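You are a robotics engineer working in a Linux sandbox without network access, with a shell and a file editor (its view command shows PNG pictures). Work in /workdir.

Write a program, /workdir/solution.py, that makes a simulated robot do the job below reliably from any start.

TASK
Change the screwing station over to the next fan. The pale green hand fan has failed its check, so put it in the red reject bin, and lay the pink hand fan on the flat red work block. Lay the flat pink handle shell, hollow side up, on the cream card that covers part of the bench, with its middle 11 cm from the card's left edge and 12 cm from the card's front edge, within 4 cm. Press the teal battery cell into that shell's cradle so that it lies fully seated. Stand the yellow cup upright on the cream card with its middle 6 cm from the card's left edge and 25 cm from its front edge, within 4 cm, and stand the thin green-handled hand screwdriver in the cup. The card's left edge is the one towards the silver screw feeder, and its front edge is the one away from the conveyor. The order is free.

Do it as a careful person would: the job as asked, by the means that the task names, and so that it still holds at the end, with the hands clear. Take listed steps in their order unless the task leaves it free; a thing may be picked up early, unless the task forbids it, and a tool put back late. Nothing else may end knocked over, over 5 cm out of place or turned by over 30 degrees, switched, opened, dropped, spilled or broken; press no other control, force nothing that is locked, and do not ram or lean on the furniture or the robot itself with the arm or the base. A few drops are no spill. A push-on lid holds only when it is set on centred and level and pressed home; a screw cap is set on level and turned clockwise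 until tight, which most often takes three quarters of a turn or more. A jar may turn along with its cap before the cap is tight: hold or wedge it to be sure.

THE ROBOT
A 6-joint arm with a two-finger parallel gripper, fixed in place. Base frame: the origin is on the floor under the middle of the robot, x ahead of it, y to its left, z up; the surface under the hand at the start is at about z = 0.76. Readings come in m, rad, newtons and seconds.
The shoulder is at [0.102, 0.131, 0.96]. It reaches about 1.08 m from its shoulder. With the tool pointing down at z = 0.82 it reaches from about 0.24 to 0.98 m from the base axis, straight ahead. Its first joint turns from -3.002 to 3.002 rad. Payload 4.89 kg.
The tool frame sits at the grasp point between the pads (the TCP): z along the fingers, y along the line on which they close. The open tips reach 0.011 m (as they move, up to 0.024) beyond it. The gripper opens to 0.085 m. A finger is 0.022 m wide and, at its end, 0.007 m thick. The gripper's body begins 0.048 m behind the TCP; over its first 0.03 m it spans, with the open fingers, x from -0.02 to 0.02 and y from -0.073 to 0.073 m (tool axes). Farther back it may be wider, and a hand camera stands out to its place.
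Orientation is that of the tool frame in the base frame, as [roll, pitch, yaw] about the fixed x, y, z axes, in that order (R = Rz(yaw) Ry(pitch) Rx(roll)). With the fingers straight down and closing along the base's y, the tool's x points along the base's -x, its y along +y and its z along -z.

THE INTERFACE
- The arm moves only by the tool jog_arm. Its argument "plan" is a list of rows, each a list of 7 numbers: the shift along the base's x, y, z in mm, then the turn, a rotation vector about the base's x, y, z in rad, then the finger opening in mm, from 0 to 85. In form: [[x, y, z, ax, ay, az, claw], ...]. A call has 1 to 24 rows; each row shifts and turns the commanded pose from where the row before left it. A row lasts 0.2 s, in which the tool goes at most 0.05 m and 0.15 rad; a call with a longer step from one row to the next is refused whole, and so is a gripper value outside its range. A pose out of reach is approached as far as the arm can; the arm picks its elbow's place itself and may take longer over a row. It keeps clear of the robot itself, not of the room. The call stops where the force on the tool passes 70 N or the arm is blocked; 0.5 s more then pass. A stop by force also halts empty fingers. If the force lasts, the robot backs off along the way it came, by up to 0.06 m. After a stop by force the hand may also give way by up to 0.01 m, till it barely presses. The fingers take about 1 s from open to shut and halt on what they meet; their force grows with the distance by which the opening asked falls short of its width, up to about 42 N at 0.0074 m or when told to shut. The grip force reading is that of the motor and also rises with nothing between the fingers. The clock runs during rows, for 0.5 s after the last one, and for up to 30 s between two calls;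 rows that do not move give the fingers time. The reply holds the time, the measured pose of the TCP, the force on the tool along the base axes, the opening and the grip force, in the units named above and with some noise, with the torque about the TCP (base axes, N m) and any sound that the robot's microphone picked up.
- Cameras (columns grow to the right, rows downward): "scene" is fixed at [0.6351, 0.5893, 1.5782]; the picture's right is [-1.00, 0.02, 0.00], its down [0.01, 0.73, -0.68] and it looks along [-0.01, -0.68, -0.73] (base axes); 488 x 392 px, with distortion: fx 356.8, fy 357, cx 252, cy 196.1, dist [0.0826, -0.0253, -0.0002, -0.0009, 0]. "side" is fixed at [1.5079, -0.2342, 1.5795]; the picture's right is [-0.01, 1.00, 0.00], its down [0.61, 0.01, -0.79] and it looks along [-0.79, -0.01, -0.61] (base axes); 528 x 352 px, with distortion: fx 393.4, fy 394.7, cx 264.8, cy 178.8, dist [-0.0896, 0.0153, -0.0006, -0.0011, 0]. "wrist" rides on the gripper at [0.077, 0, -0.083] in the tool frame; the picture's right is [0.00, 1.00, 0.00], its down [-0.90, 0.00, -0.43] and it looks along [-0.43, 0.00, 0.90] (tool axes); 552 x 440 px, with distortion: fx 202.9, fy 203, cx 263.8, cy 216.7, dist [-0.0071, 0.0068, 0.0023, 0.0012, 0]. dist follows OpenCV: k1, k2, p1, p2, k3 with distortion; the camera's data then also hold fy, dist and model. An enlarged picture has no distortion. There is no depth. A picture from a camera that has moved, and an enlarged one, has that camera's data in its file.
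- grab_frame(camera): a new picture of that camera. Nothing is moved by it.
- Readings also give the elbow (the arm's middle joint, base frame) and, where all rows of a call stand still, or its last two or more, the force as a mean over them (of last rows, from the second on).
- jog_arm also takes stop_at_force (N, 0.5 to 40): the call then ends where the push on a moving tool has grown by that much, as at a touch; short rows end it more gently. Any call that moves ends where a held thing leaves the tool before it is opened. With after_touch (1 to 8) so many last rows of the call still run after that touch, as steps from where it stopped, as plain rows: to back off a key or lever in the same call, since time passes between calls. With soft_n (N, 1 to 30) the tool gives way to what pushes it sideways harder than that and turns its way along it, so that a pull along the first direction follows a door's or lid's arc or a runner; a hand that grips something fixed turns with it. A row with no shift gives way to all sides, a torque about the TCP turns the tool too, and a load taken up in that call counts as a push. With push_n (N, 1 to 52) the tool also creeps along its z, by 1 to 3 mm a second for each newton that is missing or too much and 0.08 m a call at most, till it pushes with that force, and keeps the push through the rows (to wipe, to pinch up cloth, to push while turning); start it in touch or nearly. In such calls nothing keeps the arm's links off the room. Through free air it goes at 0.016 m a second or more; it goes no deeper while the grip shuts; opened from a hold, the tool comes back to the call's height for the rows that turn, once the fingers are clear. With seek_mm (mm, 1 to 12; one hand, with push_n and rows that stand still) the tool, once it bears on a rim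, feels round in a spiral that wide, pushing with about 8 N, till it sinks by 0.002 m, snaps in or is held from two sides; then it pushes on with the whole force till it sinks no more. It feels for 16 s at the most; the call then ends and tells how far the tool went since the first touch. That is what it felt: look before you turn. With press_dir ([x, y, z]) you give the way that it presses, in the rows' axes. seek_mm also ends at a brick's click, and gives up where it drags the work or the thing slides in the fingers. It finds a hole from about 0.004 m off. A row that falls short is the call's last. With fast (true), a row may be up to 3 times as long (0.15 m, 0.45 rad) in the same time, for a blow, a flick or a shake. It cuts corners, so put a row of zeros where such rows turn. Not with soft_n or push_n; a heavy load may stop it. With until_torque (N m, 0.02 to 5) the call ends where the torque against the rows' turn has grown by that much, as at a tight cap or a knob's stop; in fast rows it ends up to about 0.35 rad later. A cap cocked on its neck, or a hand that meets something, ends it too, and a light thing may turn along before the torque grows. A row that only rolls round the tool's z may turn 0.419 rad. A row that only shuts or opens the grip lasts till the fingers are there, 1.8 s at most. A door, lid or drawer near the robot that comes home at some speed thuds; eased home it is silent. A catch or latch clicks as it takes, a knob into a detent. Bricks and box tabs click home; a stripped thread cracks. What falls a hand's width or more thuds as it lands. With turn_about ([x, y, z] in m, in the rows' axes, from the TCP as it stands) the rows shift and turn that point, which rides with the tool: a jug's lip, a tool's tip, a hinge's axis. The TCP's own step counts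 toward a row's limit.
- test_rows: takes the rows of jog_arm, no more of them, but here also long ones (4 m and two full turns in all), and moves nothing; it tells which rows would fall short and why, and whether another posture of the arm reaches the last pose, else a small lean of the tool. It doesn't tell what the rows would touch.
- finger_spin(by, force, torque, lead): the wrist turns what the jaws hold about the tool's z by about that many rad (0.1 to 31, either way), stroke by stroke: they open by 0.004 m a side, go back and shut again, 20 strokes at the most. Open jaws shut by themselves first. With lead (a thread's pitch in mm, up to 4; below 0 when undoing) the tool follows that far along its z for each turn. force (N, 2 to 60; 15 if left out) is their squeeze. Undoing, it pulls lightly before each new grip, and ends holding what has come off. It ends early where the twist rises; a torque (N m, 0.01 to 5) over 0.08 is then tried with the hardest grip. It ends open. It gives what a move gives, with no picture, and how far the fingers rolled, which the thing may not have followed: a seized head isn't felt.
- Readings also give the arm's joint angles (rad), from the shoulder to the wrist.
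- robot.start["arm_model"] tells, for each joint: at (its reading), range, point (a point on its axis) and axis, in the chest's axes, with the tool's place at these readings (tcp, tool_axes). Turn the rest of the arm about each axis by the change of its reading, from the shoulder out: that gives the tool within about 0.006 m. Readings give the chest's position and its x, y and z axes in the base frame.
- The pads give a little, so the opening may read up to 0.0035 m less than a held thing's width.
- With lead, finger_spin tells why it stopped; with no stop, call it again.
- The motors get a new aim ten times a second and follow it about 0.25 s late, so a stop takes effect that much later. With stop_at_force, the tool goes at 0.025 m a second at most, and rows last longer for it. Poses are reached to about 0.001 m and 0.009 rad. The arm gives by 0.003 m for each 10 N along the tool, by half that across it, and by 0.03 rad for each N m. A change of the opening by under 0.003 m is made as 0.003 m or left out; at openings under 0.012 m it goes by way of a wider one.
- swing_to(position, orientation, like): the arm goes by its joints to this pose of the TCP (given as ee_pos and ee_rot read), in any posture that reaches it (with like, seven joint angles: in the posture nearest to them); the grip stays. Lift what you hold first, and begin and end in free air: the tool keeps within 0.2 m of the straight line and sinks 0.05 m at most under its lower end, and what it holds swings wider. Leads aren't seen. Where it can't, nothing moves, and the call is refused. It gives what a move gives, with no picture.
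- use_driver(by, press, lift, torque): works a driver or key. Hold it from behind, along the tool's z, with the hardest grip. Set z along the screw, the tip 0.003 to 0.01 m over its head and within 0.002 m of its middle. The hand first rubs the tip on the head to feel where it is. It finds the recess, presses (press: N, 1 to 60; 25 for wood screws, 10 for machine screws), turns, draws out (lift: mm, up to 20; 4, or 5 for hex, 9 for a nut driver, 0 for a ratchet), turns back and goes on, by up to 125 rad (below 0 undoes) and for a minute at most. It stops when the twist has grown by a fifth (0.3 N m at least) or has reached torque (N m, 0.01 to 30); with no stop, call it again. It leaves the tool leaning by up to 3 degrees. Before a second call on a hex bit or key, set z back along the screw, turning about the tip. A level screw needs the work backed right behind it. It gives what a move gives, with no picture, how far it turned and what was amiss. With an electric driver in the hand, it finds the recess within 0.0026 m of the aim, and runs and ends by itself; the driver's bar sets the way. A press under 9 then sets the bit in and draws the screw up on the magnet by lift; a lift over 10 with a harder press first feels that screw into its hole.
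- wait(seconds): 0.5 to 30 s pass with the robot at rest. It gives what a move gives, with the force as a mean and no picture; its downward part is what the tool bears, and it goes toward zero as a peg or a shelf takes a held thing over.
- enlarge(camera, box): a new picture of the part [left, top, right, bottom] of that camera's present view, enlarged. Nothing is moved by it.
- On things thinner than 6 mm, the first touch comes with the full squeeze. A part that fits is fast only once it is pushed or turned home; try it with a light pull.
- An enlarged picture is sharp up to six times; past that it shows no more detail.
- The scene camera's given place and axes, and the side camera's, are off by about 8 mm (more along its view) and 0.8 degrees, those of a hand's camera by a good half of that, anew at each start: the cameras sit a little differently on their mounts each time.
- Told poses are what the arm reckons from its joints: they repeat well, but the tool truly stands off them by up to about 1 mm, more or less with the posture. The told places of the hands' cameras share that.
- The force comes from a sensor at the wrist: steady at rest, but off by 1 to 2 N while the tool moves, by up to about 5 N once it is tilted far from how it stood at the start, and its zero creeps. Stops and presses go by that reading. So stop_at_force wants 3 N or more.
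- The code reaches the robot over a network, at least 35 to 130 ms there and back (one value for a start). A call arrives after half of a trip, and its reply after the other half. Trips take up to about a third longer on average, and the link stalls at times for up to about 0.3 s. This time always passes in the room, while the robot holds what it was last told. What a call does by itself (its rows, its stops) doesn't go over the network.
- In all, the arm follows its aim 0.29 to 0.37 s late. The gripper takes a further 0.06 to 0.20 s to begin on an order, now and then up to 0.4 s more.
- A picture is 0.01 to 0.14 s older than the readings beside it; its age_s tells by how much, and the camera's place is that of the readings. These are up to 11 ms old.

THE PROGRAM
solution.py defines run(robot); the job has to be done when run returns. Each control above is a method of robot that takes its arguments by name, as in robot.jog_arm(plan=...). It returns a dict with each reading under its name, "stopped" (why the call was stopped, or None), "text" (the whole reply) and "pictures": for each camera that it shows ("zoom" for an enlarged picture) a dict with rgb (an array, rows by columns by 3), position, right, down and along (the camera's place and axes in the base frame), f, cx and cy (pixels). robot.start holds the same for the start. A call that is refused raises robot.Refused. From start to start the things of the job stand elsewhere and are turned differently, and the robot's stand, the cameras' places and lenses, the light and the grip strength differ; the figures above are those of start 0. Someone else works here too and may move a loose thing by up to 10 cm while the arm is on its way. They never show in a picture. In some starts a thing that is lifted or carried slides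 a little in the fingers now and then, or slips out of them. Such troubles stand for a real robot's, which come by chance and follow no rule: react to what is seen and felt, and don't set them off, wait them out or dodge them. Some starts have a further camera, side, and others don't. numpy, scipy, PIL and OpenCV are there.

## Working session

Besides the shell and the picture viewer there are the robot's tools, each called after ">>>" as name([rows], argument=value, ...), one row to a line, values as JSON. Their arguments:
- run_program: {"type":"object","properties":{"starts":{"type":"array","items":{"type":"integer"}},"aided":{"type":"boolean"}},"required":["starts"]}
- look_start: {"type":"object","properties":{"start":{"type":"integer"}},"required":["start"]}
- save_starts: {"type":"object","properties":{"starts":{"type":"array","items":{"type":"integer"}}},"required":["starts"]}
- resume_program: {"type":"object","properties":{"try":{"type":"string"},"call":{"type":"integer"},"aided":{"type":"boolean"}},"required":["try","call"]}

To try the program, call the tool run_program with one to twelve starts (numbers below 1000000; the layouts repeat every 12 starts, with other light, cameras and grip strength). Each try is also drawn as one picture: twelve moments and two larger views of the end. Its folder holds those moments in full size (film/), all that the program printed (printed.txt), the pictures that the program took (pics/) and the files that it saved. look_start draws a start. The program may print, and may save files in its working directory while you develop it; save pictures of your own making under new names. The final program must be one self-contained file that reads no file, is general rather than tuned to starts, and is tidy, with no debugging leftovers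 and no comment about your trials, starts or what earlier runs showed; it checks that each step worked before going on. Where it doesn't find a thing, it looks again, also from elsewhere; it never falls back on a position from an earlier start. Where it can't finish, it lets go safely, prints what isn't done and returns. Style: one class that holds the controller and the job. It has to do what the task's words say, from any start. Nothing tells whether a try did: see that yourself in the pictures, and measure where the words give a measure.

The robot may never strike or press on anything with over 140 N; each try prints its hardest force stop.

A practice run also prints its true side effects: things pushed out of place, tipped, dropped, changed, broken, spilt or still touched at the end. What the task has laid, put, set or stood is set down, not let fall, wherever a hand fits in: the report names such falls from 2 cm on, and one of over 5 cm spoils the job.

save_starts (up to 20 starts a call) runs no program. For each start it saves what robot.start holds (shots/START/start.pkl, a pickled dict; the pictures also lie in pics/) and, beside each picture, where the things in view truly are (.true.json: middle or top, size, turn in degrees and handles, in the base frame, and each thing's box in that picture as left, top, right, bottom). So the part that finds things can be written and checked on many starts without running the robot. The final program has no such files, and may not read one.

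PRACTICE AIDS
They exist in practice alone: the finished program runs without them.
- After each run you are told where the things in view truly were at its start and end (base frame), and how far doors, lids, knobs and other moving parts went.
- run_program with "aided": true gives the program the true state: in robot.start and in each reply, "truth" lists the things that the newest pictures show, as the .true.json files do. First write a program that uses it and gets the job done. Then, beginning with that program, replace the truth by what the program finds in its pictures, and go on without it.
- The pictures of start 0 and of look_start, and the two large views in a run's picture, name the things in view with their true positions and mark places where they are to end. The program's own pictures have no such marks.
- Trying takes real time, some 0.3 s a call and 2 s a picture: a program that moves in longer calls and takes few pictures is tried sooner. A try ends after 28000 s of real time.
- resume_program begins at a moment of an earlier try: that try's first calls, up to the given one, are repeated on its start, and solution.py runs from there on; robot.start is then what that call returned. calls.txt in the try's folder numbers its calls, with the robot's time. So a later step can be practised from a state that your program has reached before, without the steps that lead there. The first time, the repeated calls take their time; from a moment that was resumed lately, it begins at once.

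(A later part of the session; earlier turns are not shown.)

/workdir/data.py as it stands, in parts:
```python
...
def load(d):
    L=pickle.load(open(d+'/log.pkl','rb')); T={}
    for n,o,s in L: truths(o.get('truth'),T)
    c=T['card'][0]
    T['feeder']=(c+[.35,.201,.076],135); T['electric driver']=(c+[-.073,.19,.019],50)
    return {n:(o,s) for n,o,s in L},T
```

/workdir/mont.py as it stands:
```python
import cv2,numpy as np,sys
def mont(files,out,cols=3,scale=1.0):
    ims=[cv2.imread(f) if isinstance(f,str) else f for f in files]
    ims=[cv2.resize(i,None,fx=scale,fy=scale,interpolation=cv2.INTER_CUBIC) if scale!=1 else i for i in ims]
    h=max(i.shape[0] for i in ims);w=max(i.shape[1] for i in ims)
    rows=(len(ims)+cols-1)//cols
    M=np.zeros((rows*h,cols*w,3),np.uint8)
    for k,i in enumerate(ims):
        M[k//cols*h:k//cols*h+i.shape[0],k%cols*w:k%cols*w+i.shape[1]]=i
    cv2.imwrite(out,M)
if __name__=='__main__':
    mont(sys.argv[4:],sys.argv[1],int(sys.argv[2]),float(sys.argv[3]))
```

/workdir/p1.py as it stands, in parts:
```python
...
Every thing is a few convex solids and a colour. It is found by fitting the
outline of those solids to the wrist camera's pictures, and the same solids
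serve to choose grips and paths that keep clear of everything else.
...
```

>>> run_program(starts=[0,2], aided=true)

```text
start 0: the program ran to its end; ended at 2713 s after 1176 calls; force stops 0; side effects: feeder was pushed out of place; fan doesn't lie flat; picture: runs/007_start0/film.png
truly, at the start (base frame, m): finished hand fan middle [0.847, -0.214, 0.81], turned -135.0 degrees; reject bin top [0.786, 0.142, 0.764], turned 58.0 degrees; screwless hand fan middle [0.685, -0.485, 0.784], turned -57.0 degrees; red work block top [0.848, -0.212, 0.79], turned -135.0 degrees; handle shell middle [0.528, -0.206, 0.766], turned -42.0 degrees; cream card cover top [0.615, -0.587, 0.76], turned -135.0 degrees; battery cell middle [0.601, -0.194, 0.769], turned 43.0 degrees; handle shell top [0.517, -0.196, 0.762], turned -42.0 degrees; screw cup middle [0.678, -0.032, 0.81], turned 28.0 degrees; small screwdriver middle [0.68, -0.242, 0.764], turned -136.0 degrees; screw cup top [0.678, -0.032, 0.764], turned 28.0 degrees; reject bin middle [0.786, 0.142, 0.822], turned 58.0 degrees; broken strip middle [0.76, 0.149, 0.765], turned 83.0 degrees
truly, at the end (base frame, m): finished hand fan middle [0.818, 0.121, 0.787], turned 149.0 degrees; reject bin top [0.786, 0.142, 0.764], turned 58.0 degrees; screwless hand fan middle [0.84, -0.194, 0.812], turned -39.0 degrees; red work block top [0.849, -0.212, 0.79], turned -135.0 degrees; handle shell middle [0.631, -0.465, 0.766], turned -45.0 degrees; cream card cover top [0.615, -0.587, 0.76], turned -135.0 degrees; battery cell middle [0.622, -0.456, 0.771], turned 45.0 degrees; handle shell top [0.62, -0.455, 0.762], turned -45.0 degrees; screw cup middle [0.763, -0.517, 0.81], turned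 -3.0 degrees; small screwdriver middle [0.776, -0.517, 0.832], turned 100.0 degrees; screw cup top [0.763, -0.517, 0.764], turned -3.0 degrees; carton flap middle [0.058, -1.118, 0.979], turned to 125.0 degrees (shut 0.0, open 150.0); carton flap middle [-0.058, -1.158, 0.95], turned to -0.0 degrees (shut 0.0, open 150.0); fan carton middle [0.021, -1.082, 0.855], turned -135.0 degrees; fan carton middle [-0.056, -1.16, 0.855], turned -135.0 degrees; trim strip middle [0.198, -0.813, 0.801], turned -45.0 degrees
truly, parts that move: fan head turns from 0 (shut) to 80 (open) degrees: 40 at the start, 0 to 80 on the way, 0 at the end; start lever turns from 0 (shut) to 6 (open) degrees: -0 at the start, -0 to -0 on the way, -0 at the end; direction switch slides from 0 (shut) to 8 (open) mm: -0 at the start, -0 to -0 on the way, -0 at the end; driver bit turns from 0 (shut) to 360 (open) degrees: -0 at the start, -0 to -0 on the way, -0 at the end; fan impeller turns from 0 (shut) to 360 (open) degrees: -0 at the start, -0.4 to -0 on the way, -0.4 at the end; fan head turns from 0 (shut) to 80 (open) degrees: 0 at the start, 0 to 0 on the way, 0 at the end; fan head turns from 0 (shut) to 80 (open) degrees: 40 at the start, 40 to 40 on the way, 40 at the end; belt switch turns from -28 (shut) to 28 (open) degrees: -28 at the start, -28 to -28 on the way, -28 at the end
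 51  140.5   load green fan True [0.4 0.  2.6] -3.1
135  290.5 TROUBLE RuntimeError: the pink fan is nowhere to be seen
174  374.2 TROUBLE RuntimeError: the pink fan is nowhere to be seen
220  467.0 TROUBLE RuntimeError: the pink fan is nowhere to be seen
262  552.7 TROUBLE RuntimeError: the pink fan is nowhere to be seen
340  714.6   load screwdriver True [-6.1  0.   9.1] -0.0
414  860.4 TROUBLE RuntimeError: the pink fan is nowhere to be seen
462  961.2 TROUBLE RuntimeError: the pink fan is nowhere to be seen
517 1069.3 TROUBLE RuntimeError: the pink fan is nowhere to be seen
566 1169.1 TROUBLE RuntimeError: the pink fan is nowhere to be seen
620 1276.1 TROUBLE RuntimeError: the pink fan is nowhere to be seen
663 1382.5 TROUBLE RuntimeError: the shell is nowhere to be seen
700 1468.7 TROUBLE RuntimeError: the shell is nowhere to be seen
737 1567.7 TROUBLE RuntimeError: the shell is nowhere to be seen
774 1666.2 TROUBLE RuntimeError: the shell is nowhere to be seen
814 1768.9 TROUBLE RuntimeError: the shell is nowhere to be seen
851 1865.7 TROUBLE RuntimeError: the shell is nowhere to be seen
888 1965.3 TROUBLE RuntimeError: the shell is nowhere to be seen
925 2065.3 TROUBLE RuntimeError: the shell is nowhere to be seen
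962 2163.6 TROUBLE RuntimeError: the shell is nowhere to be seen
999 2264.1 TROUBLE RuntimeError: the shell is nowhere to be seen
1039 2360.9 TROUBLE RuntimeError: the screwdriver is nowhere to be seen
1073 2448.2 TROUBLE RuntimeError: the screwdriver is nowhere to be seen
1107 2535.0 TROUBLE RuntimeError: the screwdriver is nowhere to be seen
1141 2622.1 TROUBLE RuntimeError: the screwdriver is nowhere to be seen
1175 2710.2 TROUBLE RuntimeError: the screwdriver is nowhere to be seen
Not done: the pink fan is not in its place (block): the pink fan is nowhere to be seen.
Not done: the shell is not in its place (card): the shell is nowhere to be seen.
Not done: the battery is not in its place (shell): the shell is nowhere to be seen.
Not done: the screwdriver is not in its place (cup): the screwdriver is nowhere to be seen.
1176 2713.0 end cpu 542

start 2: the program ran to its end; ended at 1924 s after 752 calls; force stops 0; side effects: fan doesn't lie flat; picture: runs/007_start2/film.png
truly, at the start (base frame, m): finished hand fan middle [0.882, -0.249, 0.81], turned -135.0 degrees; reject bin top [1.008, 0.243, 0.764], turned -127.0 degrees; screwless hand fan middle [0.721, -0.52, 0.784], turned -57.0 degrees; red work block top [0.884, -0.247, 0.79], turned -135.0 degrees; handle shell middle [0.452, -0.406, 0.766], turned 172.0 degrees; cream card cover top [0.651, -0.622, 0.76], turned -135.0 degrees; battery cell middle [0.636, -0.23, 0.769], turned 43.0 degrees; handle shell top [0.467, -0.409, 0.762], turned 172.0 degrees; screw cup middle [0.733, -0.12, 0.81], turned 70.0 degrees; small screwdriver middle [0.716, -0.278, 0.764], turned -136.0 degrees; screw cup top [0.733, -0.12, 0.764], turned 70.0 degrees; electric screwdriver middle [0.577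, -0.433, 0.779], turned -130.0 degrees; start lever middle [0.599, -0.452, 0.779], turned to -0.0 degrees (shut 0.0, open 6.0); driver bit middle [0.666, -0.328, 0.777], turned to -0.0 degrees (shut 0.0, open 360.0)
truly, at the end (base frame, m): finished hand fan middle [0.982, 0.281, 0.787], turned -31.0 degrees; reject bin top [1.008, 0.243, 0.764], turned -127.0 degrees; screwless hand fan middle [0.879, -0.23, 0.812], turned -36.0 degrees; red work block top [0.884, -0.247, 0.79], turned -135.0 degrees; handle shell middle [0.674, -0.488, 0.766], turned 166.0 degrees; cream card cover top [0.651, -0.622, 0.76], turned -135.0 degrees; battery cell middle [0.684, -0.491, 0.771], turned 76.0 degrees; handle shell top [0.689, -0.492, 0.762], turned 166.0 degrees; screw cup middle [0.8, -0.551, 0.81], turned 53.0 degrees; small screwdriver middle [0.782, -0.541, 0.862], turned 74.0 degrees; screw cup top [0.8, -0.551, 0.764], turned 53.0 degrees; start lever middle [0.599, -0.452, 0.779], turned to -0.0 degrees (shut 0.0, open 6.0); feeder switch middle [1.023, -0.502, 0.915], turned to 12.0 degrees (shut -12.0, open 12.0); electric screwdriver middle [0.577, -0.433, 0.779], turned -130.0 degrees; rail brush middle [1.015, -0.436, 0.884], turned to -0.0 degrees (shut -30.0, open 30.0); screw feeder middle [1.0, -0.421, 0.836], turned -135.0 degrees
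truly, parts that move: start lever turns from 0 (shut) to 6 (open) degrees: -0 at the start, -0 to -0 on the way, -0 at the end; driver bit turns from 0 (shut) to 360 (open) degrees: -0 at the start, -0 to -0 on the way, -0 at the end; fan head turns from 0 (shut) to 80 (open) degrees: 40 at the start, 0 to 80 on the way, 80 at the end; power switch turns from -28 (shut) to 28 (open) degrees: 28 at the start, 28 to 28 on the way, 28 at the end; fan head turns from 0 (shut) to 80 (open) degrees: 40 at the start, 40 to 40 on the way, 40 at the end; fan head turns from 0 (shut) to 80 (open) degrees: 0 at the start, 0 to 0 on the way, 0 at the end; fan impeller turns from 0 (shut) to 360 (open) degrees: -0 at the start, -0 to 1.5 on the way, 1.5 at the end; feeder switch turns from -12 (shut) to 12 (open) degrees: 12 at the start, 12 to 12 on the way, 12 at the end
 52  127.7   load green fan True [3.4 0.  9.2] -2.7
113  249.3   load battery True [-5.7  0.   7. ] -0.4
155  331.6 TROUBLE RuntimeError: the screwdriver slipped out of the fingers
167  352.6 HEARD thud
167  352.6 TROUBLE RuntimeError: the screwdriver slipped out of the fingers
184  385.3   load screwdriver True [-10.5  -0.   15.3] 21.2
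186  387.8   load screwdriver True [-8.2  0.  10.4] 10.3
226  483.9 TROUBLE RuntimeError: the green fan is nowhere to be seen
252  558.3 TROUBLE RuntimeError: the green fan is nowhere to be seen
281  642.5 TROUBLE RuntimeError: the green fan is nowhere to be seen
311  717.5 TROUBLE RuntimeError: the green fan is nowhere to be seen
340  784.5 TROUBLE RuntimeError: the green fan is nowhere to be seen
377  884.1 TROUBLE RuntimeError: the shell is nowhere to be seen
410  977.0 TROUBLE RuntimeError: the shell is nowhere to be seen
443 1071.8 TROUBLE RuntimeError: the shell is nowhere to be seen
476 1167.1 TROUBLE RuntimeError: the shell is nowhere to be seen
509 1260.6 TROUBLE RuntimeError: the shell is nowhere to be seen
542 1353.7 TROUBLE RuntimeError: the shell is nowhere to be seen
575 1446.8 TROUBLE RuntimeError: the shell is nowhere to be seen
608 1542.3 TROUBLE RuntimeError: the shell is nowhere to be seen
641 1635.6 TROUBLE RuntimeError: the shell is nowhere to be seen
677 1731.0 TROUBLE RuntimeError: the shell is nowhere to be seen
717 1828.8 TROUBLE RuntimeError: the screwdriver is nowhere to be seen
746 1911.1 TROUBLE RuntimeError: the screwdriver is nowhere to be seen
Not done: the green fan is not in its place (bin): the green fan is nowhere to be seen.
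Not done: the shell is not in its place (card): the shell is nowhere to be seen.
Not done: the battery is not in its place (shell): the shell is nowhere to be seen.
752 1924.3 end cpu 362
```

View /workdir/runs/007_start0/film.png

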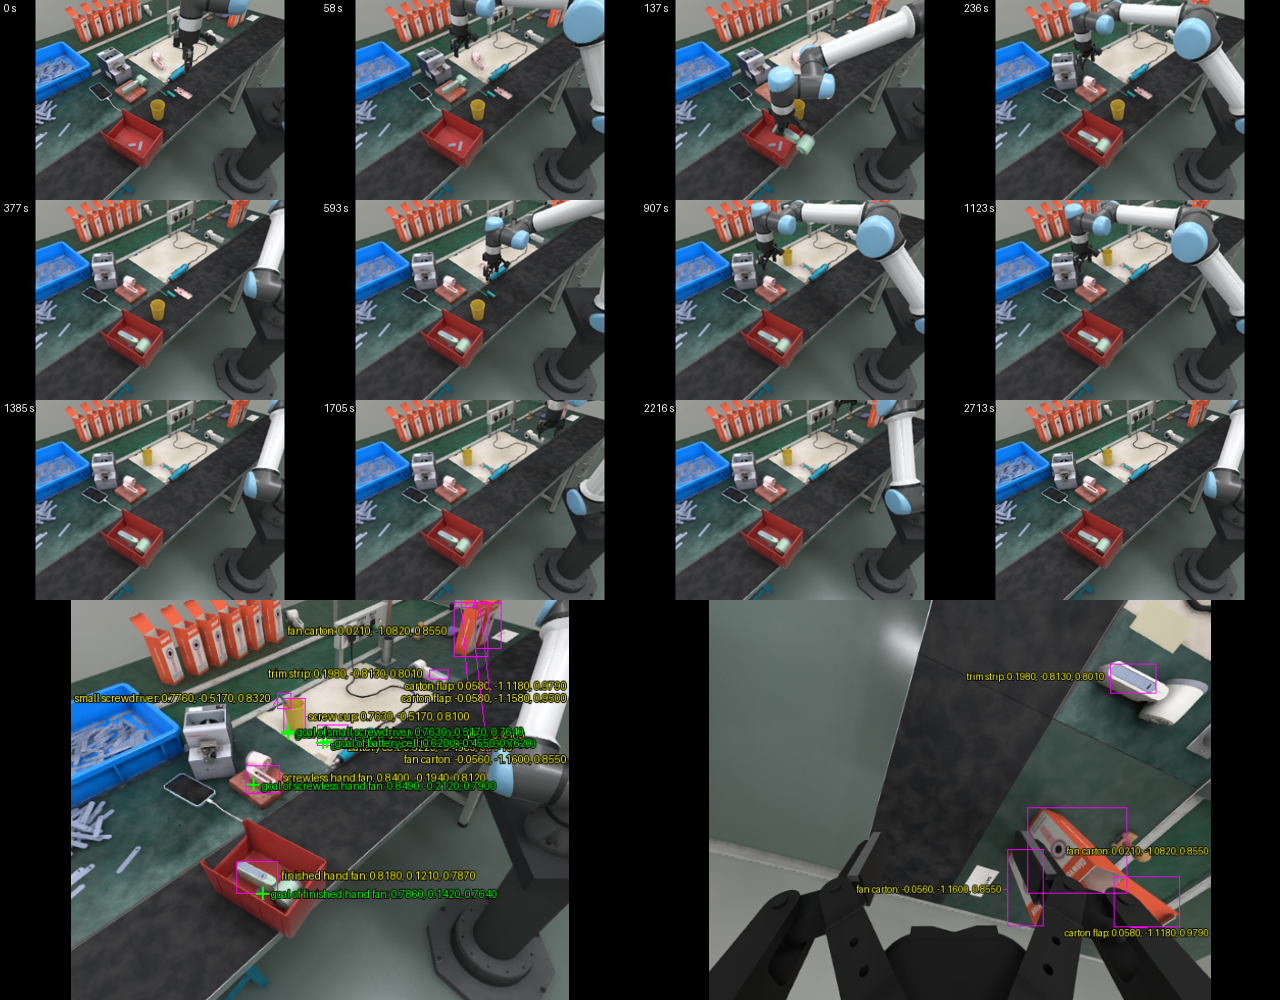

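```bash
cd /workdir && ls runs/007_start0 runs/004_start0 && du -sh runs/007_start0 && df -h . | tail -1 && grep -v '  see' runs/007_start0/notes.txt | head -175 | cut -c1-190
```

```text
runs/004_start0:
calls.txt
film
film.png
log.pkl
pics
printed.txt
solution.py

runs/007_start0:
calls.txt
film
film.png
log.pkl
notes.txt
pics
printed.txt
solution.py
581M	runs/007_start0
/dev/vda        252G  2.8G   79G   4% /
  1    5.5    jog 23  [0.5585, -0.6591, 1.0992] F [-0.2, 0.3, 0.9] g 85.0 0.0853 0.1  
  1    5.5    truth green fan [0.847, -0.214, 0.81] -135.0
  1    5.5    truth pink fan [0.685, -0.485, 0.784] -57.0
  1    5.5    truth shell [0.528, -0.206, 0.766] -42.0
  1    5.5    truth battery [0.601, -0.194, 0.769] 43.0
  1    5.5    truth cup [0.678, -0.032, 0.81] 28.0
  1    5.5    truth screwdriver [0.68, -0.242, 0.764] -136.0
  3    9.3    jog 14  [0.535, -0.5606, 0.8202] F [0.1, 0.4, 0.2] g 85.0 0.0853 0.1  
  4    9.3 camera [-1.4 -1.3 -6.8] [-0.1  1.1  3.6]
  5   12.4    jog 5  [0.5548, -0.5949, 0.8141] F [0.2, -0.3, 1.0] g 0.0 0.0 31.1  
  6   13.3    jog 1  [0.5548, -0.5949, 0.814] F [0.0, 0.1, 0.5] g 0.0 0.0 31.3  
  7   16.3    jog 23 {'stop_at_force': 4.5} [0.5545, -0.5946, 0.7844] F [-0.3, 0.3, 1.8] g 0.0 0.0 30.3 stopped in row 12: the force on the tool changed by as much as was asked; the commande
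  8   18.0    jog 5  [0.5549, -0.5949, 0.8245] F [-0.9, 0.3, -0.2] g 0.0 0.0 30.7  
  8   18.0 table 0.7606161114399516
  8   18.0 locate feeder
  9   22.6    jog 11  [0.5549, -0.5951, 1.0407] F [-0.4, 0.0, 0.3] g 85.0 0.0853 0.1  
 11   25.3    jog 5  [0.4994, -0.5943, 1.0402] F [-0.4, 0.2, 0.0] g 85.0 0.0853 0.0  
 13   29.5    jog 13  [0.7108, -0.3821, 1.0409] F [-0.4, 0.1, 0.5] g 85.0 0.0853 0.1  
 15   36.3    jog 22  [0.2874, -0.8067, 1.0401] F [0.0, 0.8, 0.5] g 85.0 0.0853 0.1  
 17   40.9    jog 17  [0.2875, -0.3819, 1.041] F [-0.5, 0.3, 0.9] g 85.0 0.0853 0.0  
 19   45.2    jog 13  [0.4994, -0.1699, 1.0412] F [-0.9, -0.1, 0.6] g 85.0 0.0853 0.1  
 21   52.0    jog 22  [0.0747, -0.5947, 1.0413] F [0.1, 0.4, 0.4] g 85.0 0.0853 0.0  
 23   58.4    jog 24  [0.759, -0.2423, 1.0402] F [-0.1, 0.0, 0.5] g 85.0 0.0853 0.1  
 24   60.9    jog 9  [0.9072, -0.1661, 1.0401] F [-0.4, 0.0, 0.5] g 85.0 0.0853 0.1  
 26   67.9    jog 24  [0.3425, -0.6869, 1.0319] F [-0.4, 0.4, 0.9] g 85.0 0.0853 0.0  
 27   71.6    jog 15  [0.0731, -0.9349, 1.0277] F [-0.8, -0.4, 0.5] g 85.0 0.0853 0.1  
 29   79.2    jog 24  [0.4911, -0.2956, 1.0365] F [-0.6, -0.1, 0.3] g 85.0 0.0853 0.2  
 30   83.9    jog 16  [0.712, 0.042, 1.0404] F [-0.3, -0.7, 0.7] g 85.0 0.0853 0.1  
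 32   91.8    jog 24  [0.1753, -0.4948, 1.0405] F [0.2, 0.0, 0.4] g 85.0 0.0853 0.0  
 33   96.7    jog 17  [-0.1376, -0.8064, 1.041] F [-0.5, 0.0, 0.1] g 85.0 0.0853 0.0  
 35  103.8    jog 24  [0.364, -0.2962, 1.0405] F [-0.8, -0.2, 0.3] g 85.0 0.0853 0.1  
 36  109.4    jog 24  [0.8984, 0.2469, 1.0396] F [-0.8, 0.2, 0.2] g 85.0 0.0853 0.1  
 37  110.3    jog 1  [0.8983, 0.2466, 1.0401] F [-0.5, 0.8, 0.8] g 85.0 0.0853 0.1  
 38  110.3 locate green fan
 39  115.3    jog 19  [0.8222, -0.2378, 0.9637] F [-0.5, 0.3, 0.6] g 85.0 0.0853 0.0  
 40  115.3   SEE green fan True (0.8444 -0.2144 0.7906 y-134.8 p-0 t0) 0.85 d1.8
 40  115.3 is_done green fan False
 40  115.3 pick green fan
 40  115.3   plan green fan grip (0.8543 -0.2044 0.8304 y-134.8 p-0 t180) 1.8 put (0.8265 0.1169 0.8205 y149.0 p4 t176) thing (0.8169 0.1227 0.7798 y149.0 p4 t4) 0.8s
 41  121.4    jog 16  [0.8546, -0.2043, 0.9009] F [-0.1, 0.4, 0.6] g 85.0 0.0853 0.2  
 42  121.4   SEE green fan True (0.8464 -0.2142 0.7906 y-134.9 p-0 t0) 0.89 d1.9
 42  121.4   plan green fan grip (0.8562 -0.2043 0.8304 y-134.9 p-0 t180) 1.1 put (0.8265 0.1169 0.8205 y149.0 p4 t176) thing (0.8169 0.1227 0.7798 y149.0 p4 t4) 0.8s
 43  125.8    jog 5  [0.8568, -0.2041, 0.8602] F [-0.9, -0.3, 0.7] g 38.0 0.0377 0.0  
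 44  126.7    jog 1  [0.8568, -0.2042, 0.8604] F [-1.1, -0.1, 0.0] g 38.0 0.0377 0.1  
 45  128.8    jog 7 {'stop_at_force': 4.5} [0.8557, -0.2044, 0.8306] F [0.3, 0.2, 0.9] g 38.0 0.0377 0.1  
 46  130.3    jog 1  [0.8556, -0.2044, 0.8308] F [0.5, -0.3, 0.8] g 12.0 0.0241 41.7  
 47  131.8    jog 4  [0.8558, -0.2043, 0.8608] F [0.0, 0.2, -1.0] g 12.0 0.0241 41.5  
 47  131.8    truth green fan [0.847, -0.213, 0.84] -135.0
 47  131.8 put
 47  131.8   plan green fan grip (0.8558 -0.2043 0.8608 y-134.9 p-0 t180) 1.1 put (0.8265 0.1169 0.8205 y149.0 p4 t176) thing (0.8169 0.1227 0.7798 y149.0 p4 t4) 0.1s
 48  137.3    jog 23  [0.7241, 0.1787, 0.9514] F [-0.9, 0.1, -0.1] g 12.0 0.0241 41.9  
 48  137.3    truth green fan [0.715, 0.184, 0.929] 149.0
 49  137.3   SEE bin True (0.7868 0.1407 0.7606 y-31.0 p-0 t0) 0.92 kept
 49  137.3   plan green fan grip (0.7241 0.1787 0.9514 y149.2 p4 t176) 1.1 put (0.8265 0.1169 0.8205 y149.0 p4 t176) thing (0.8169 0.1227 0.7798 y149.0 p4 t4) 0.1s
 50  140.5    jog 9  [0.8256, 0.1169, 0.9511] F [-0.9, 0.7, -0.6] g 12.0 0.0241 42.2  
 50  140.5    truth green fan [0.816, 0.122, 0.93] 149.0
 51  140.5   load green fan True [0.4 0.  2.6] -3.1
 51  140.5   plan green fan grip (0.8256 0.1169 0.9511 y148.7 p4 t176) 1.1 put (0.8268 0.1167 0.8231 y149.0 p1 t179) thing (0.8169 0.1227 0.7798 y149.0 p4 t4) 0.1s
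 52  142.3    jog 4  [0.8271, 0.1171, 0.9543] F [-0.5, -0.3, -0.2] g 12.0 0.0241 42.1  
 52  142.3    truth green fan [0.817, 0.123, 0.933] 149.0
 53  142.3   load green fan False [ 0. -0.  0.] 0.0
 54  151.3    jog 21 {'stop_at_force': 4.5} [0.8269, 0.116, 0.8146] F [-0.6, 0.2, 1.2] g 12.0 0.0241 41.2 stopped in row 21: the force on the tool changed by as much as was asked; the comman
 54  151.3    truth green fan [0.817, 0.122, 0.794] 149.0
 54  151.3 let_go
 55  152.6    jog 1  [0.8269, 0.1161, 0.8146] F [-0.4, 0.5, 0.4] g 38.0 0.0383 0.1  
 55  152.6    truth green fan [0.818, 0.121, 0.787] 149.0
 56  155.1    jog 9  [0.8266, 0.1163, 0.934] F [-1.0, -0.1, 0.3] g 38.0 0.0383 0.0  
 56  155.1 locate green fan
 57  157.6    jog 9  [0.7899, 0.1384, 0.9642] F [-0.1, -0.4, 0.5] g 85.0 0.0853 0.0  
 58  157.6   SEE green fan True (0.8189 0.1211 0.7606 y148.9 p-0 t0) 0.88 d11.0
 58  157.6 is_done green fan True
 58  157.6 locate pink fan
 59  163.8    jog 24  [0.6793, -0.528, 0.9645] F [-0.4, -0.1, 0.0] g 85.0 0.0853 0.1  
 60  164.7    jog 1  [0.6794, -0.5281, 0.9645] F [-0.9, 0.0, 0.2] g 85.0 0.0853 0.1  
 61  164.7   SEE pink fan True (0.6846 -0.4867 0.7639 y-56.9 p-3 t3) 0.94 d1.2
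 61  164.7 is_done pink fan False
 61  164.7 pick pink fan
 61  164.7   plan pink fan grip (0.6765 -0.4739 0.8028 y123.1 p-0 t180) 1.0 put (0.8291 -0.1856 0.8328 y137.2 p0 t180) thing (0.8401 -0.1960 0.7939 y-42.7 p-3 t3) 0.0s
 62  167.5    jog 7  [0.6762, -0.474, 0.8727] F [-0.9, 0.6, 0.9] g 85.0 0.0853 0.1  
 63  167.5   SEE pink fan True (0.6855 -0.4859 0.7639 y-57.2 p-3 t3) 0.94 d1.2
 63  167.5   plan pink fan grip (0.6775 -0.4731 0.8028 y122.8 p-0 t180) 0.9 put (0.8291 -0.1856 0.8328 y137.2 p0 t180) thing (0.8401 -0.1960 0.7939 y-42.7 p-3 t3) 0.1s
 64  170.8    jog 5  [0.6783, -0.4732, 0.8332] F [-0.2, 0.4, 0.7] g 38.0 0.038 0.0  
 65  171.7    jog 1  [0.6782, -0.4732, 0.8333] F [-0.4, 0.2, 1.1] g 38.0 0.038 0.0  
 66  173.8    jog 7 {'stop_at_force': 4.5} [0.677, -0.4733, 0.8019] F [-0.1, -0.5, 0.5] g 38.0 0.038 0.1  
 67  175.1    jog 1  [0.6771, -0.4733, 0.8022] F [-0.2, -0.5, 1.2] g 12.0 0.0241 41.7  
 68  176.6    jog 4  [0.6769, -0.4729, 0.8384] F [-0.3, 0.5, -1.7] g 12.0 0.0241 41.6  
 68  176.6    truth pink fan [0.684, -0.485, 0.82] -57.0
 68  176.6 put
 68  176.6   plan pink fan grip (0.6769 -0.4729 0.8384 y122.7 p-0 t180) 0.9 put (0.8291 -0.1856 0.8328 y137.2 p0 t180) thing (0.8401 -0.1960 0.7939 y-42.7 p-3 t3) 0.0s
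 69  180.9    jog 18  [0.8897, -0.2463, 0.8613] F [-22.1, 1.7, -0.1] g 12.0 0.0249 41.9  
 69  180.9    truth pink fan [0.899, -0.257, 0.843] -47.0
 70  180.9   SEE block True (0.8481 -0.2128 0.7606 y47.6 p-0 t0) 0.94 d1.1
 70  180.9   plan pink fan grip (0.8897 -0.2463 0.8613 y134.7 p-0 t179) 0.9 put (0.8300 -0.1853 0.8328 y137.6 p0 t180) thing (0.8410 -0.1957 0.7939 y-42.4 p-3 t3) 0.0s
 71  183.6    jog 7  [0.8355, -0.1858, 0.8595] F [-0.9, -0.1, -0.7] g 12.0 0.0241 41.6  
 71  183.6    truth pink fan [0.846, -0.195, 0.841] -40.0
 72  183.6   load pink fan False [0. 0. 0.] 0.0
 73  186.9    jog 21 {'stop_at_force': 4.5} [0.8304, -0.1857, 0.8339] F [0.1, 0.1, 1.0] g 12.0 0.0241 42.3 stopped in row 12: the force on the tool changed by as much as was asked; the comma
 73  186.9    truth pink fan [0.84, -0.195, 0.816] -43.0
 73  186.9 let_go
 74  188.2    jog 1  [0.8304, -0.1856, 0.8338] F [-0.2, -0.2, 0.6] g 38.0 0.0383 0.1  
 74  188.2    truth pink fan [0.84, -0.194, 0.812] -39.0
 75  189.9    jog 5  [0.8303, -0.1856, 0.8738] F [-0.4, -0.3, -0.1] g 38.0 0.0383 0.0  
 75  189.9 locate pink fan
 76  192.0    jog 7  [0.8471, -0.236, 0.9639] F [-0.5, 1.0, 0.3] g 85.0 0.0853 0.0  
 77  192.0   SEE pink fan False (0.8413 -0.1962 0.7950 y-42.1 p-3 t3) 0.00 kept
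 79  195.9    jog 6  [0.831, -0.1858, 1.0412] F [-1.2, -0.8, 0.4] g 85.0 0.0853 0.1  
 81  199.1    jog 6  [0.8304, -0.2318, 0.9642] F [0.0, 0.0, 0.5] g 85.0 0.0853 0.2  
 82  199.1   SEE pink fan False (0.8308 -0.1910 0.7906 y-51.3 p-0 t0) 0.71 kept
 84  202.7    jog 4  [0.8553, -0.2192, 0.964] F [-0.2, -0.3, 0.5] g 85.0 0.0853 0.0  
 85  202.7   SEE pink fan True (0.8296 -0.1891 0.7906 y-50.4 p-0 t0) 0.68 d76.6
 86  205.1    jog 4  [0.83, -0.231, 0.9644] F [0.2, 0.6, 0.8] g 85.0 0.0853 0.0  
 87  205.1   SEE pink fan False (0.8296 -0.1891 0.7906 y-50.4 p-0 t0) 0.68 kept
 89  209.2    jog 7  [0.9064, -0.166, 1.0404] F [-0.5, 0.1, 0.8] g 85.0 0.0853 0.0  
 91  212.4    jog 7  [0.8345, -0.2357, 0.9643] F [-0.6, 0.4, 0.0] g 85.0 0.0853 0.2  
 92  212.4   SEE pink fan False (0.8335 -0.1935 0.7906 y-51.6 p-0 t0) 0.62 kept
 94  215.8    jog 4  [0.8528, -0.2206, 0.9643] F [-0.4, 0.1, 0.5] g 85.0 0.0853 0.0  
 95  215.8   SEE pink fan False (0.8858 -0.2402 0.8041 y116.5 p-2 t90) 0.66 kept
 97  219.0    jog 4  [0.8308, -0.2333, 0.9642] F [-0.5, -0.2, 0.6] g 85.0 0.0853 0.1  
 98  219.0   SEE pink fan False (0.8305 -0.1922 0.7906 y-51.7 p-0 t0) 0.63 kept
100  223.7    jog 10  [0.7118, -0.3818, 1.0408] F [0.2, 0.6, 0.6] g 85.0 0.0853 0.1  
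102  227.7    jog 10  [0.84, -0.2247, 0.964] F [0.0, 0.6, 0.6] g 85.0 0.0853 0.0  
103  227.7   SEE pink fan False (0.8466 -0.1807 0.8204 y-72.2 p-24 t90) 0.72 kept
105  231.1    jog 5  [0.8828, -0.2378, 0.9644] F [-0.5, 0.3, 0.8] g 85.0 0.0853 0.0  
106  231.1   SEE pink fan False (0.9117 -0.2609 0.7741 y107.6 p-2 t90) 0.63 kept
108  235.1    jog 5  [0.8393, -0.2356, 0.9646] F [0.3, 0.1, 0.2] g 85.0 0.0853 0.0  
109  235.1   SEE pink fan False (0.8362 -0.1949 0.7906 y-48.0 p-0 t0) 0.63 kept
111  240.4    jog 13  [0.7111, 0.0417, 1.0405] F [-0.9, -0.3, 0.4] g 85.0 0.0853 0.1  
113  245.1    jog 13  [0.839, -0.2421, 0.9639] F [-0.5, 0.3, 0.5] g 85.0 0.0853 0.1  
114  245.1   SEE pink fan False (0.8379 -0.2001 0.7906 y-49.9 p-0 t0) 0.76 kept
116  248.5    jog 4  [0.8535, -0.2218, 0.9646] F [-1.0, 0.6, 0.1] g 85.0 0.0853 0.0  
117  248.5   SEE pink fan False (0.8851 -0.2431 0.8041 y114.2 p-2 t90) 0.66 kept
119  254.1    jog 15  [0.4998, -0.1702, 1.0409] F [0.0, 0.4, 0.5] g 85.0 0.0853 0.0  
121  260.6    jog 21  [0.8972, 0.2458, 1.0389] F [-0.6, 0.1, 0.7] g 85.0 0.0853 0.0  
123  266.8    jog 24  [0.56, -0.4653, 1.0405] F [-0.2, -0.3, 0.0] g 85.0 0.0853 0.1  
124  269.1    jog 8  [0.4996, -0.5937, 1.041] F [-0.2, 0.5, 0.8] g 85.0 0.0853 0.1  
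126  273.0    jog 13  [0.2868, -0.3817, 1.0408] F [-0.3, -0.1, 0.9] g 85.0 0.0853 0.0  
128  278.2    jog 17  [0.2864, -0.8063, 1.0409] F [-0.2, 0.7, 0.2] g 85.0 0.0853 0.1  
130  282.0    jog 13  [0.0752, -0.5953, 1.0413] F [-0.2, -0.7, 0.3] g 85.0 0.0853 0.1  
132  286.6    jog 14  [0.0737, -0.9337, 1.027] F [-0.8, 0.2, 0.5] g 85.0 0.0853 0.1  
134  290.5    jog 11  [-0.1377, -0.8064, 1.0406] F [-0.1, 0.4, 0.2] g 85.0 0.0853 0.1  
135  290.5 TROUBLE RuntimeError: the pink fan is nowhere to be seen
136  293.8    jog 5  [-0.1372, -0.8065, 1.0802] F [-0.8, 0.3, 0.5] g 85.0 0.0853 0.0  
136  293.8 locate pink fan
137  299.4    jog 24  [0.5339, -0.4103, 1.0552] F [0.0, -0.1, 0.0] g 85.0 0.0853 0.1  
138  303.1    jog 15  [0.8535, -0.2226, 1.0406] F [-0.3, 0.1, 0.4] g 85.0 0.0853 0.0  
140  306.1    jog 6  [0.9072, -0.1661, 1.0403] F [-0.4, -0.1, 0.1] g 85.0 0.0853 0.0  
142  310.2    jog 13  [0.7108, -0.3828, 1.0399] F [0.1, 0.2, 0.1] g 85.0 0.0853 0.1  
144  314.2    jog 10  [0.8434, -0.2264, 0.9645] F [-0.4, 0.4, 0.8] g 85.0 0.0853 0.0  
145  314.2   SEE pink fan False (0.8480 -0.1819 0.8204 y-69.9 p-24 t90) 0.73 kept
147  319.5    jog 13  [0.7111, 0.0426, 1.0409] F [-0.3, 0.1, 0.0] g 85.0 0.0853 0.0  
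149  324.2    jog 13  [0.8339, -0.2335, 0.9643] F [-0.8, 0.6, 0.2] g 85.0 0.0853 0.0  
150  324.2   SEE pink fan False (0.8319 -0.1922 0.7939 y-48.5 p-3 t3) 0.75 kept
152  327.4    jog 4  [0.8552, -0.2202, 0.9642] F [-0.5, 0.1, 0.4] g 85.0 0.0853 0.1  
153  327.4   SEE pink fan False (0.8878 -0.2390 0.8041 y117.6 p-2 t90) 0.66 kept
155  330.6    jog 4  [0.8304, -0.2305, 0.9647] F [-0.5, 0.5, 0.0] g 85.0 0.0853 0.0  
156  330.6   SEE pink fan False (0.8296 -0.1898 0.7906 y-49.9 p-0 t0) 0.64 kept
158  336.0    jog 14  [0.4995, -0.1703, 1.0404] F [-0.4, 0.3, 0.7] g 85.0 0.0853 0.0  
160  342.4    jog 21  [0.8984, 0.2466, 1.0393] F [-0.7, -0.3, 0.4] g 85.0 0.0853 0.0  
162  349.4    jog 24  [0.5613, -0.4644, 1.0402] F [-0.2, 0.1, 0.1] g 85.0 0.0853 0.1  
163  351.7    jog 8  [0.4992, -0.5941, 1.0403] F [-0.9, 0.2, 0.5] g 85.0 0.0853 0.0  
165  356.8    jog 13  [0.2874, -0.3824, 1.0397] F [-0.4, 0.3, -0.4] g 85.0 0.0853 0.2  
167  362.0    jog 17  [0.2871, -0.807, 1.0403] F [-0.4, 0.1, 0.1] g 85.0 0.0853 0.0  
169  366.0    jog 13  [0.075, -0.5942, 1.041] F [-0.6, 0.1, -0.1] g 85.0 0.0853 0.0  
171  370.2    jog 14  [0.0737, -0.9348, 1.0276] F [-0.5, 0.2, -0.2] g 85.0 0.0853 0.1  
173  374.2    jog 11  [-0.1377, -0.8062, 1.0407] F [0.7, 0.1, 0.0] g 85.0 0.0853 0.1  
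174  374.2 TROUBLE RuntimeError: the pink fan is nowhere to be seen
175  377.0    jog 5  [-0.1375, -0.8059, 1.0803] F [0.0, 0.3, -0.8] g 85.0 0.0853 0.0  
175  377.0 locate pink fan
176  382.7    jog 24  [0.5187, -0.4168, 1.0555] F [-0.7, -0.2, 0.2] g 85.0 0.0853 0.1  
177  386.4    jog 15  [0.8318, -0.2314, 1.0406] F [-0.6, 0.3, -0.1] g 85.0 0.0853 0.1  
179  389.4    jog 6  [0.832, -0.2342, 0.9642] F [-0.1, -0.1, 0.4] g 85.0 0.0853 0.0  
180  389.4   SEE pink fan False (0.8319 -0.1930 0.7906 y-51.2 p-0 t0) 0.62 kept
182  392.7    jog 4  [0.8547, -0.2208, 0.9648] F [-0.4, 0.3, 0.0] g 85.0 0.0853 0.1  
183  392.7   SEE pink fan False (0.8873 -0.2388 0.8041 y118.1 p-2 t90) 0.66 kept
185  396.6    jog 7  [0.9068, -0.1666, 1.0399] F [-0.3, 0.0, -0.1] g 85.0 0.0853 0.0  
```

```bash
cd /workdir && export OMP_NUM_THREADS=1 OPENBLAS_NUM_THREADS=1; cat > shrink.py <<'E'
import pickle,sys
d,n=sys.argv[1],int(sys.argv[2]); L=pickle.load(open(d+'/log.pkl','rb')); pickle.dump(L[:n],open(d+'/log.pkl','wb'))
E
python shrink.py runs/007_start0 380; python shrink.py runs/007_start2 350; rm -rf runs/007_start*/pics
cat > vp.py <<'E'
"vp.py RUN n1,n2,.. cols scale : raw pictures of a log"
import pickle,sys,cv2
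from mont import mont
L=pickle.load(open('runs/'+sys.argv[1]+'/log.pkl','rb')); ims=[]
ns=[k for a in sys.argv[2].split(',') for k in (range(int(a.split('-')[0]),int(a.split('-')[-1])+1))]
for n in ns:
    if n<len(L) and L[n][2].get('pictures'):
        im=list(L[n][2]['pictures'].values())[0]['rgb'][...,::-1].copy(); cv2.putText(im,str(n),(5,25),0,.9,(0,255,255),2); ims.append(im)
mont(ims,'v/a.png',int(sys.argv[3]),float(sys.argv[4]))
E
python vp.py 007_start0 2,4,14,25,49,51,58,70,72,77,78,82 4 .8; tail -5 runs/004_start0/printed.txt | cut -c1-300; sed -n '/^ 5[5-9]/,/^20[0-9]/p' runs/007_start2/notes.txt | grep -v '  see' | grep -v plan | cut -c1-130 | head -230 | awk '!/jog/ || /stop|push/ || ($1>=66 && $1<=76) || ($1>=148 && $1<=168)'
```

```text
   TRUE {'name': 'small screwdriver', 'centre': [0.681, -0.242, 0.815], 'size': [0.01, 0.009, 0.155], 'yaw': -136.0, 'tilt': 90, 'foot_top_z': [0.81, 0.819]}
jog 158.0 None [0.6347, -0.1956, 1.0378] [3.14, -0.429, -0.801] F [-0.6, -0.8, 0.9] [0.13, 0.0, 0.04] g 0.0099 41.7 {}
jog 161.4 None [0.6807, -0.3506, 1.03] [3.14, -0.005, -2.447] F [-0.1, 0.9, 0.6] [-0.14, 0.04, 0.01] g 0.0099 41.8 {}
jog 164.7 None [0.6996, -0.4488, 1.0302] [-3.14, 1.138, 2.356] F [-0.7, -0.5, 0.6] [0.05, 0.05, 0.09] g 0.0099 41.8 {}
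   TRUE {'name': 'small screwdriver', 'centre': [0.716, -0.466, 0.965], 'size': [0.01, 0.009, 0.155], 'yaw': 44.0, 'tilt': 0, 'foot_top_z': [0.887, 1.042]}
 55  138.4    jog 21 {'stop_at_force': 4.5} [0.958, 0.2948, 0.8345] F [-0.6, 0.7, 0.5] g 12.0 0.0239 32.6 stopped in row 21: the f
 55  138.4    truth green fan [0.989, 0.277, 0.81] -35.0
 55  138.4 let_go
 56  139.7    truth green fan [0.982, 0.281, 0.787] -31.0
 57  142.1 locate green fan
 60  149.7   SEE green fan False (0.9902 0.2824 0.7820 y-35.0 p8 t13) 0.00 kept
 65  157.7   SEE green fan True (0.9964 0.2875 0.7602 y-29.9 p-0 t0) 0.65 kept
 65  157.7 is_done green fan True
 65  157.7 locate pink fan
 66  164.1    jog 24  [0.7446, -0.4729, 0.9629] F [-0.6, -0.5, -0.5] g 85.0 0.0847 0.0  
 67  166.0    jog 6  [0.7179, -0.5598, 0.9639] F [0.2, 0.2, 0.3] g 85.0 0.0847 0.1  
 68  166.0   SEE pink fan True (0.7213 -0.5200 0.7635 y-56.1 p-3 t3) 0.94 d1.3
 68  166.0 is_done pink fan False
 68  166.0 pick pink fan
 69  169.0    jog 7  [0.7136, -0.5075, 0.8719] F [-0.1, 0.5, 0.0] g 85.0 0.0847 0.1  
 70  169.0   SEE pink fan True (0.7222 -0.5192 0.7635 y-56.3 p-3 t3) 0.93 d1.2
 71  172.0    jog 5  [0.7142, -0.5063, 0.8329] F [0.1, -0.3, -0.1] g 38.0 0.0376 0.1  
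 72  173.0    jog 1  [0.7143, -0.5064, 0.8328] F [0.3, -0.5, 0.1] g 38.0 0.0376 0.0  
 73  175.1    jog 7 {'stop_at_force': 4.5} [0.7144, -0.5066, 0.8021] F [0.2, 0.2, 0.4] g 38.0 0.0376 0.1  
 74  176.6    jog 1  [0.7144, -0.5066, 0.8022] F [0.1, 0.5, 0.5] g 12.0 0.0239 33.1  
 75  178.1    jog 4  [0.7136, -0.5066, 0.8374] F [0.0, 0.5, -2.2] g 12.0 0.0239 32.9  
 75  178.1    truth pink fan [0.721, -0.519, 0.819] -56.0
 75  178.1 put
 76  182.7    jog 19  [0.9114, -0.2583, 0.8922] F [-1.0, -0.1, -1.7] g 12.0 0.0239 33.2  
 76  182.7    truth pink fan [0.922, -0.269, 0.876] -42.0
 77  182.7   SEE block True (0.8844 -0.2466 0.7602 y48.2 p-0 t0) 0.93 d1.4
 78  185.4    truth pink fan [0.877, -0.231, 0.842] -42.0
 79  185.4   load pink fan False [0. 0. 0.] 0.0
 80  187.9    jog 21 {'stop_at_force': 4.5} [0.8655, -0.219, 0.8371] F [-0.3, -0.1, -1.1] g 12.0 0.0239 33.1 stopped in row 9: the
 80  187.9    truth pink fan [0.876, -0.23, 0.821] -42.0
 80  187.9 let_go
 81  189.2    truth pink fan [0.879, -0.23, 0.812] -36.0
 82  190.9 locate pink fan
 84  193.1   SEE pink fan True (0.8736 -0.2297 0.7902 y-47.3 p-0 t0) 0.68 d8.5
 84  193.1 is_done pink fan True
 84  193.1 locate shell
 86  198.6   SEE shell True (0.4525 -0.4047 0.7602 y173.2 p-0 t0) 0.94 d1.6
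 86  198.6 is_done shell False
 86  198.6 pick shell
 88  203.1   SEE shell True (0.4524 -0.4048 0.7602 y173.1 p-0 t0) 0.96 d0.2
 91  209.5    jog 7 {'stop_at_force': 4.5} [0.4521, -0.4046, 0.7838] F [0.0, -0.1, -0.2] g 54.0 0.0536 0.0  
 93  213.4    truth shell [0.452, -0.405, 0.822] 173.0
 93  213.4 put
 94  217.2    truth shell [0.671, -0.494, 0.821] 165.0
 95  217.2   load shell False [0. 0. 0.] 0.0
 96  221.5    jog 21 {'stop_at_force': 4.5} [0.6723, -0.4927, 0.7846] F [0.2, -0.4, 1.7] g 34.0 0.0401 25.6 stopped in row 13: the
 96  221.5    truth shell [0.672, -0.494, 0.767] 164.0
 96  221.5 let_go
 98  224.5 locate shell
100  227.1   SEE shell True (0.6729 -0.4920 0.7602 y165.3 p-0 t0) 0.95 d0.9
100  227.1 is_done shell True
100  227.1 locate battery
102  230.6   SEE battery True (0.6359 -0.2280 0.7602 y133.8 p-0 t0) 0.96 d1.9
102  230.6 is_done battery False
102  230.6 pick battery
104  233.1   SEE battery True (0.6359 -0.2282 0.7602 y133.8 p-0 t0) 0.97 d0.2
107  239.2    jog 7 {'stop_at_force': 4.5} [0.6358, -0.228, 0.788] F [-0.2, 0.1, 0.1] g 32.0 0.0315 0.0  
109  242.3    truth battery [0.636, -0.229, 0.804] 43.0
109  242.3 put
110  246.7    truth battery [0.745, -0.512, 0.844] 75.0
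111  246.7   SEE shell True (0.6734 -0.4930 0.7602 y165.3 p-0 t0) 0.95 d1.1
112  249.3    truth battery [0.688, -0.497, 0.814] 75.0
113  249.3   load battery True [-5.7  0.   7. ] -0.4
114  251.0    truth battery [0.683, -0.497, 0.811] 75.0
115  251.0   load battery False [0. 0. 0.] -0.0
116  255.5    jog 21 {'stop_at_force': 4.5} [0.6824, -0.4951, 0.7903] F [0.4, -0.2, -0.1] g 8.0 0.0177 30.5 stopped in row 19: the
116  255.5    truth battery [0.682, -0.496, 0.771] 76.0
116  255.5 let_go
117  256.9    truth shell [0.674, -0.488, 0.766] 166.0
117  256.9    truth battery [0.684, -0.491, 0.771] 76.0
118  258.8 locate battery
120  261.5   SEE battery False (0.6879 -0.4963 0.7552 y165.8 p0 t0) 0.00 kept
123  264.4   SEE battery True (0.6862 -0.4900 0.7602 y166.7 p-0 t0) 0.87 d0.2
123  264.4 press_battery
126  272.6    jog 11 {'stop_at_force': 4.5} [0.686, -0.4901, 0.8029] F [0.5, -0.3, 1.2] g 0.0 0.0 22.8 stopped in row 11: the forc
127  275.5    jog 10 {'push_n': 28} [0.686, -0.4901, 0.8026] F [-4.7, 5.5, 27.5] g 0.0 0.0 23.4  
128  277.2 locate battery
130  279.9   SEE battery True (0.6862 -0.4902 0.7602 y166.7 p-0 t0) 0.88 d0.2
130  279.9 is_done battery True
130  279.9 is_done battery True
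130  279.9 locate cup
132  284.4   SEE cup True (0.7327 -0.1185 0.7602 y-5.4 p-0 t0) 0.97 d3.1
132  284.4 is_done cup False
132  284.4 pick cup
134  288.6   SEE cup True (0.7323 -0.1187 0.7602 y1.2 p-0 t0) 0.98 d0.4
137  296.6    jog 7 {'stop_at_force': 4.5} [0.7337, -0.1191, 0.8506] F [-0.1, 0.0, 0.1] g 85.0 0.0851 0.1  
139  300.1    truth cup [0.732, -0.12, 0.844] 70.0
139  300.1 put
140  305.8    truth cup [0.799, -0.55, 0.845] 54.0
141  305.8   load cup False [ 0. -0.  0.] -0.0
142  309.4    jog 21 {'stop_at_force': 4.5} [0.801, -0.5501, 0.8511] F [-1.1, 0.4, 0.9] g 67.5 0.072 15.7 stopped in row 13: the f
142  309.4    truth cup [0.8, -0.551, 0.811] 53.0
142  309.4 let_go
144  312.4 locate cup
146  314.8   SEE cup True (0.8005 -0.5494 0.7607 y-15.9 p-0 t0) 0.98 d0.5
146  314.8 is_done cup True
146  314.8 locate screwdriver
148  319.0   SEE screwdriver True (0.7167 -0.2759 0.7602 y-45.8 p-0 t0) 0.91 d1.6
148  319.0 is_done screwdriver False
148  319.0 pick screwdriver
149  322.3    jog 8  [0.675, -0.2337, 0.8566] F [-0.2, -1.0, -0.1] g 85.0 0.0851 0.0  
150  322.3   SEE screwdriver True (0.7173 -0.2757 0.7602 y-45.2 p-0 t0) 0.88 d0.7
151  325.8    jog 5  [0.6753, -0.2329, 0.816] F [-0.4, -0.6, -0.4] g 24.0 0.0243 0.1  
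152  326.7    jog 1  [0.6753, -0.2329, 0.8159] F [-0.2, -0.9, 0.1] g 24.0 0.0243 0.0  
153  328.9    jog 7 {'stop_at_force': 4.5} [0.676, -0.2337, 0.7868] F [-0.5, -0.2, 0.1] g 24.0 0.0243 0.1  
154  330.2    jog 1  [0.6759, -0.2339, 0.788] F [-0.9, -0.6, 3.0] g 0.0 0.0097 32.8  
155  331.6    jog 4  [0.6753, -0.2334, 0.8203] F [-0.3, 0.4, -0.6] g 0.0 0.0 24.4 stopped in row 4: the held thing left the tool; 
155  331.6    truth screwdriver [0.714, -0.279, 0.764] -136.0
155  331.6 TROUBLE RuntimeError: the screwdriver slipped out of the fingers
156  333.4    jog 5  [0.6755, -0.2335, 0.8602] F [-0.5, 0.5, -0.5] g 0.0 0.0 24.7  
156  333.4 locate screwdriver
157  335.9    jog 9  [0.675, -0.2336, 1.0405] F [0.7, 0.2, -1.2] g 85.0 0.0851 0.1  
159  339.3    jog 7  [0.6765, -0.2376, 0.9122] F [0.2, 0.2, 0.1] g 85.0 0.0851 0.1  
160  339.3   SEE screwdriver True (0.7146 -0.2770 0.7602 y-45.5 p-0 t0) 0.89 d0.8
160  339.3 is_done screwdriver False
160  339.3 pick screwdriver
161  342.4    jog 7  [0.6724, -0.234, 0.8561] F [-1.1, -0.5, -0.6] g 85.0 0.0851 0.1  
162  342.4   SEE screwdriver True (0.7144 -0.2774 0.7602 y-45.4 p-0 t0) 0.89 d0.5
163  345.8    jog 5  [0.6729, -0.2355, 0.8168] F [-0.5, 0.0, -0.6] g 24.0 0.0236 0.0  
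164  346.7    jog 1  [0.6728, -0.2355, 0.8168] F [-0.6, -0.3, -0.4] g 24.0 0.0236 0.1  
165  348.8    jog 7 {'stop_at_force': 4.5} [0.6727, -0.2351, 0.7859] F [-0.2, -1.0, 0.5] g 24.0 0.0236 0.1  
166  350.3    jog 1  [0.6726, -0.2352, 0.7873] F [-1.6, -0.6, 2.1] g 0.0 0.0097 32.3  
166  350.3    truth screwdriver [0.712, -0.28, 0.765] -138.0
167  352.6    jog 7  [0.6727, -0.2351, 0.8705] F [-0.8, 0.0, -1.3] g 0.0 0.0 26.8 stopped in row 7: the held thing left the tool; 
167  352.6 HEARD thud
167  352.6    truth screwdriver [0.711, -0.291, 0.764] -139.0
167  352.6 TROUBLE RuntimeError: the screwdriver slipped out of the fingers
168  354.3    jog 5  [0.6721, -0.2345, 0.9106] F [-0.2, 0.1, -0.7] g 0.0 0.0 26.7  
168  354.3 locate screwdriver
172  360.5   SEE screwdriver True (0.7116 -0.2890 0.7602 y-48.0 p-0 t0) 0.91 d1.2
172  360.5 is_done screwdriver False
172  360.5 pick screwdriver
174  363.9   SEE screwdriver True (0.7121 -0.2893 0.7602 y-47.9 p-0 t0) 0.90 d0.6
177  370.4    jog 7 {'stop_at_force': 4.5} [0.672, -0.2452, 0.7861] F [-0.6, -0.6, 0.1] g 24.0 0.0236 0.0  
178  371.7    truth screwdriver [0.71, -0.292, 0.765] -139.0
179  374.0    truth screwdriver [0.711, -0.291, 0.858] -139.0
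179  374.0 put
180  379.7    truth screwdriver [0.761, -0.499, 0.979] 131.0
181  383.0    truth screwdriver [0.819, -0.554, 1.018] 114.0
182  383.0   SEE cup True (0.8005 -0.5494 0.7607 y-15.9 p-0 t0) 0.98 kept
183  385.3    truth screwdriver [0.819, -0.554, 0.957] 114.0
184  385.3   load screwdriver True [-10.5  -0.   15.3] 21.2
185  387.8    truth screwdriver [0.795, -0.548, 0.981] 107.0
186  387.8   load screwdriver True [-8.2  0.  10.4] 10.3
187  389.7    truth screwdriver [0.79, -0.546, 0.998] 101.0
188  389.7   load screwdriver False [-0.  0.  0.] 0.0
189  397.6    jog 21 {'stop_at_force': 4.5} [0.8228, -0.5549, 0.9249] F [-0.7, 0.2, 0.4] g 0.0 0.0087 32.5 stopped in row 18: the 
189  397.6    truth screwdriver [0.786, -0.546, 0.875] 93.0
189  397.6 let_go
190  398.9    truth screwdriver [0.782, -0.541, 0.862] 74.0
191  400.6 screwdriver_stands
196  411.1 is_done screwdriver True
196  411.1 locate green fan
198  414.4   SEE green fan False LOST
```

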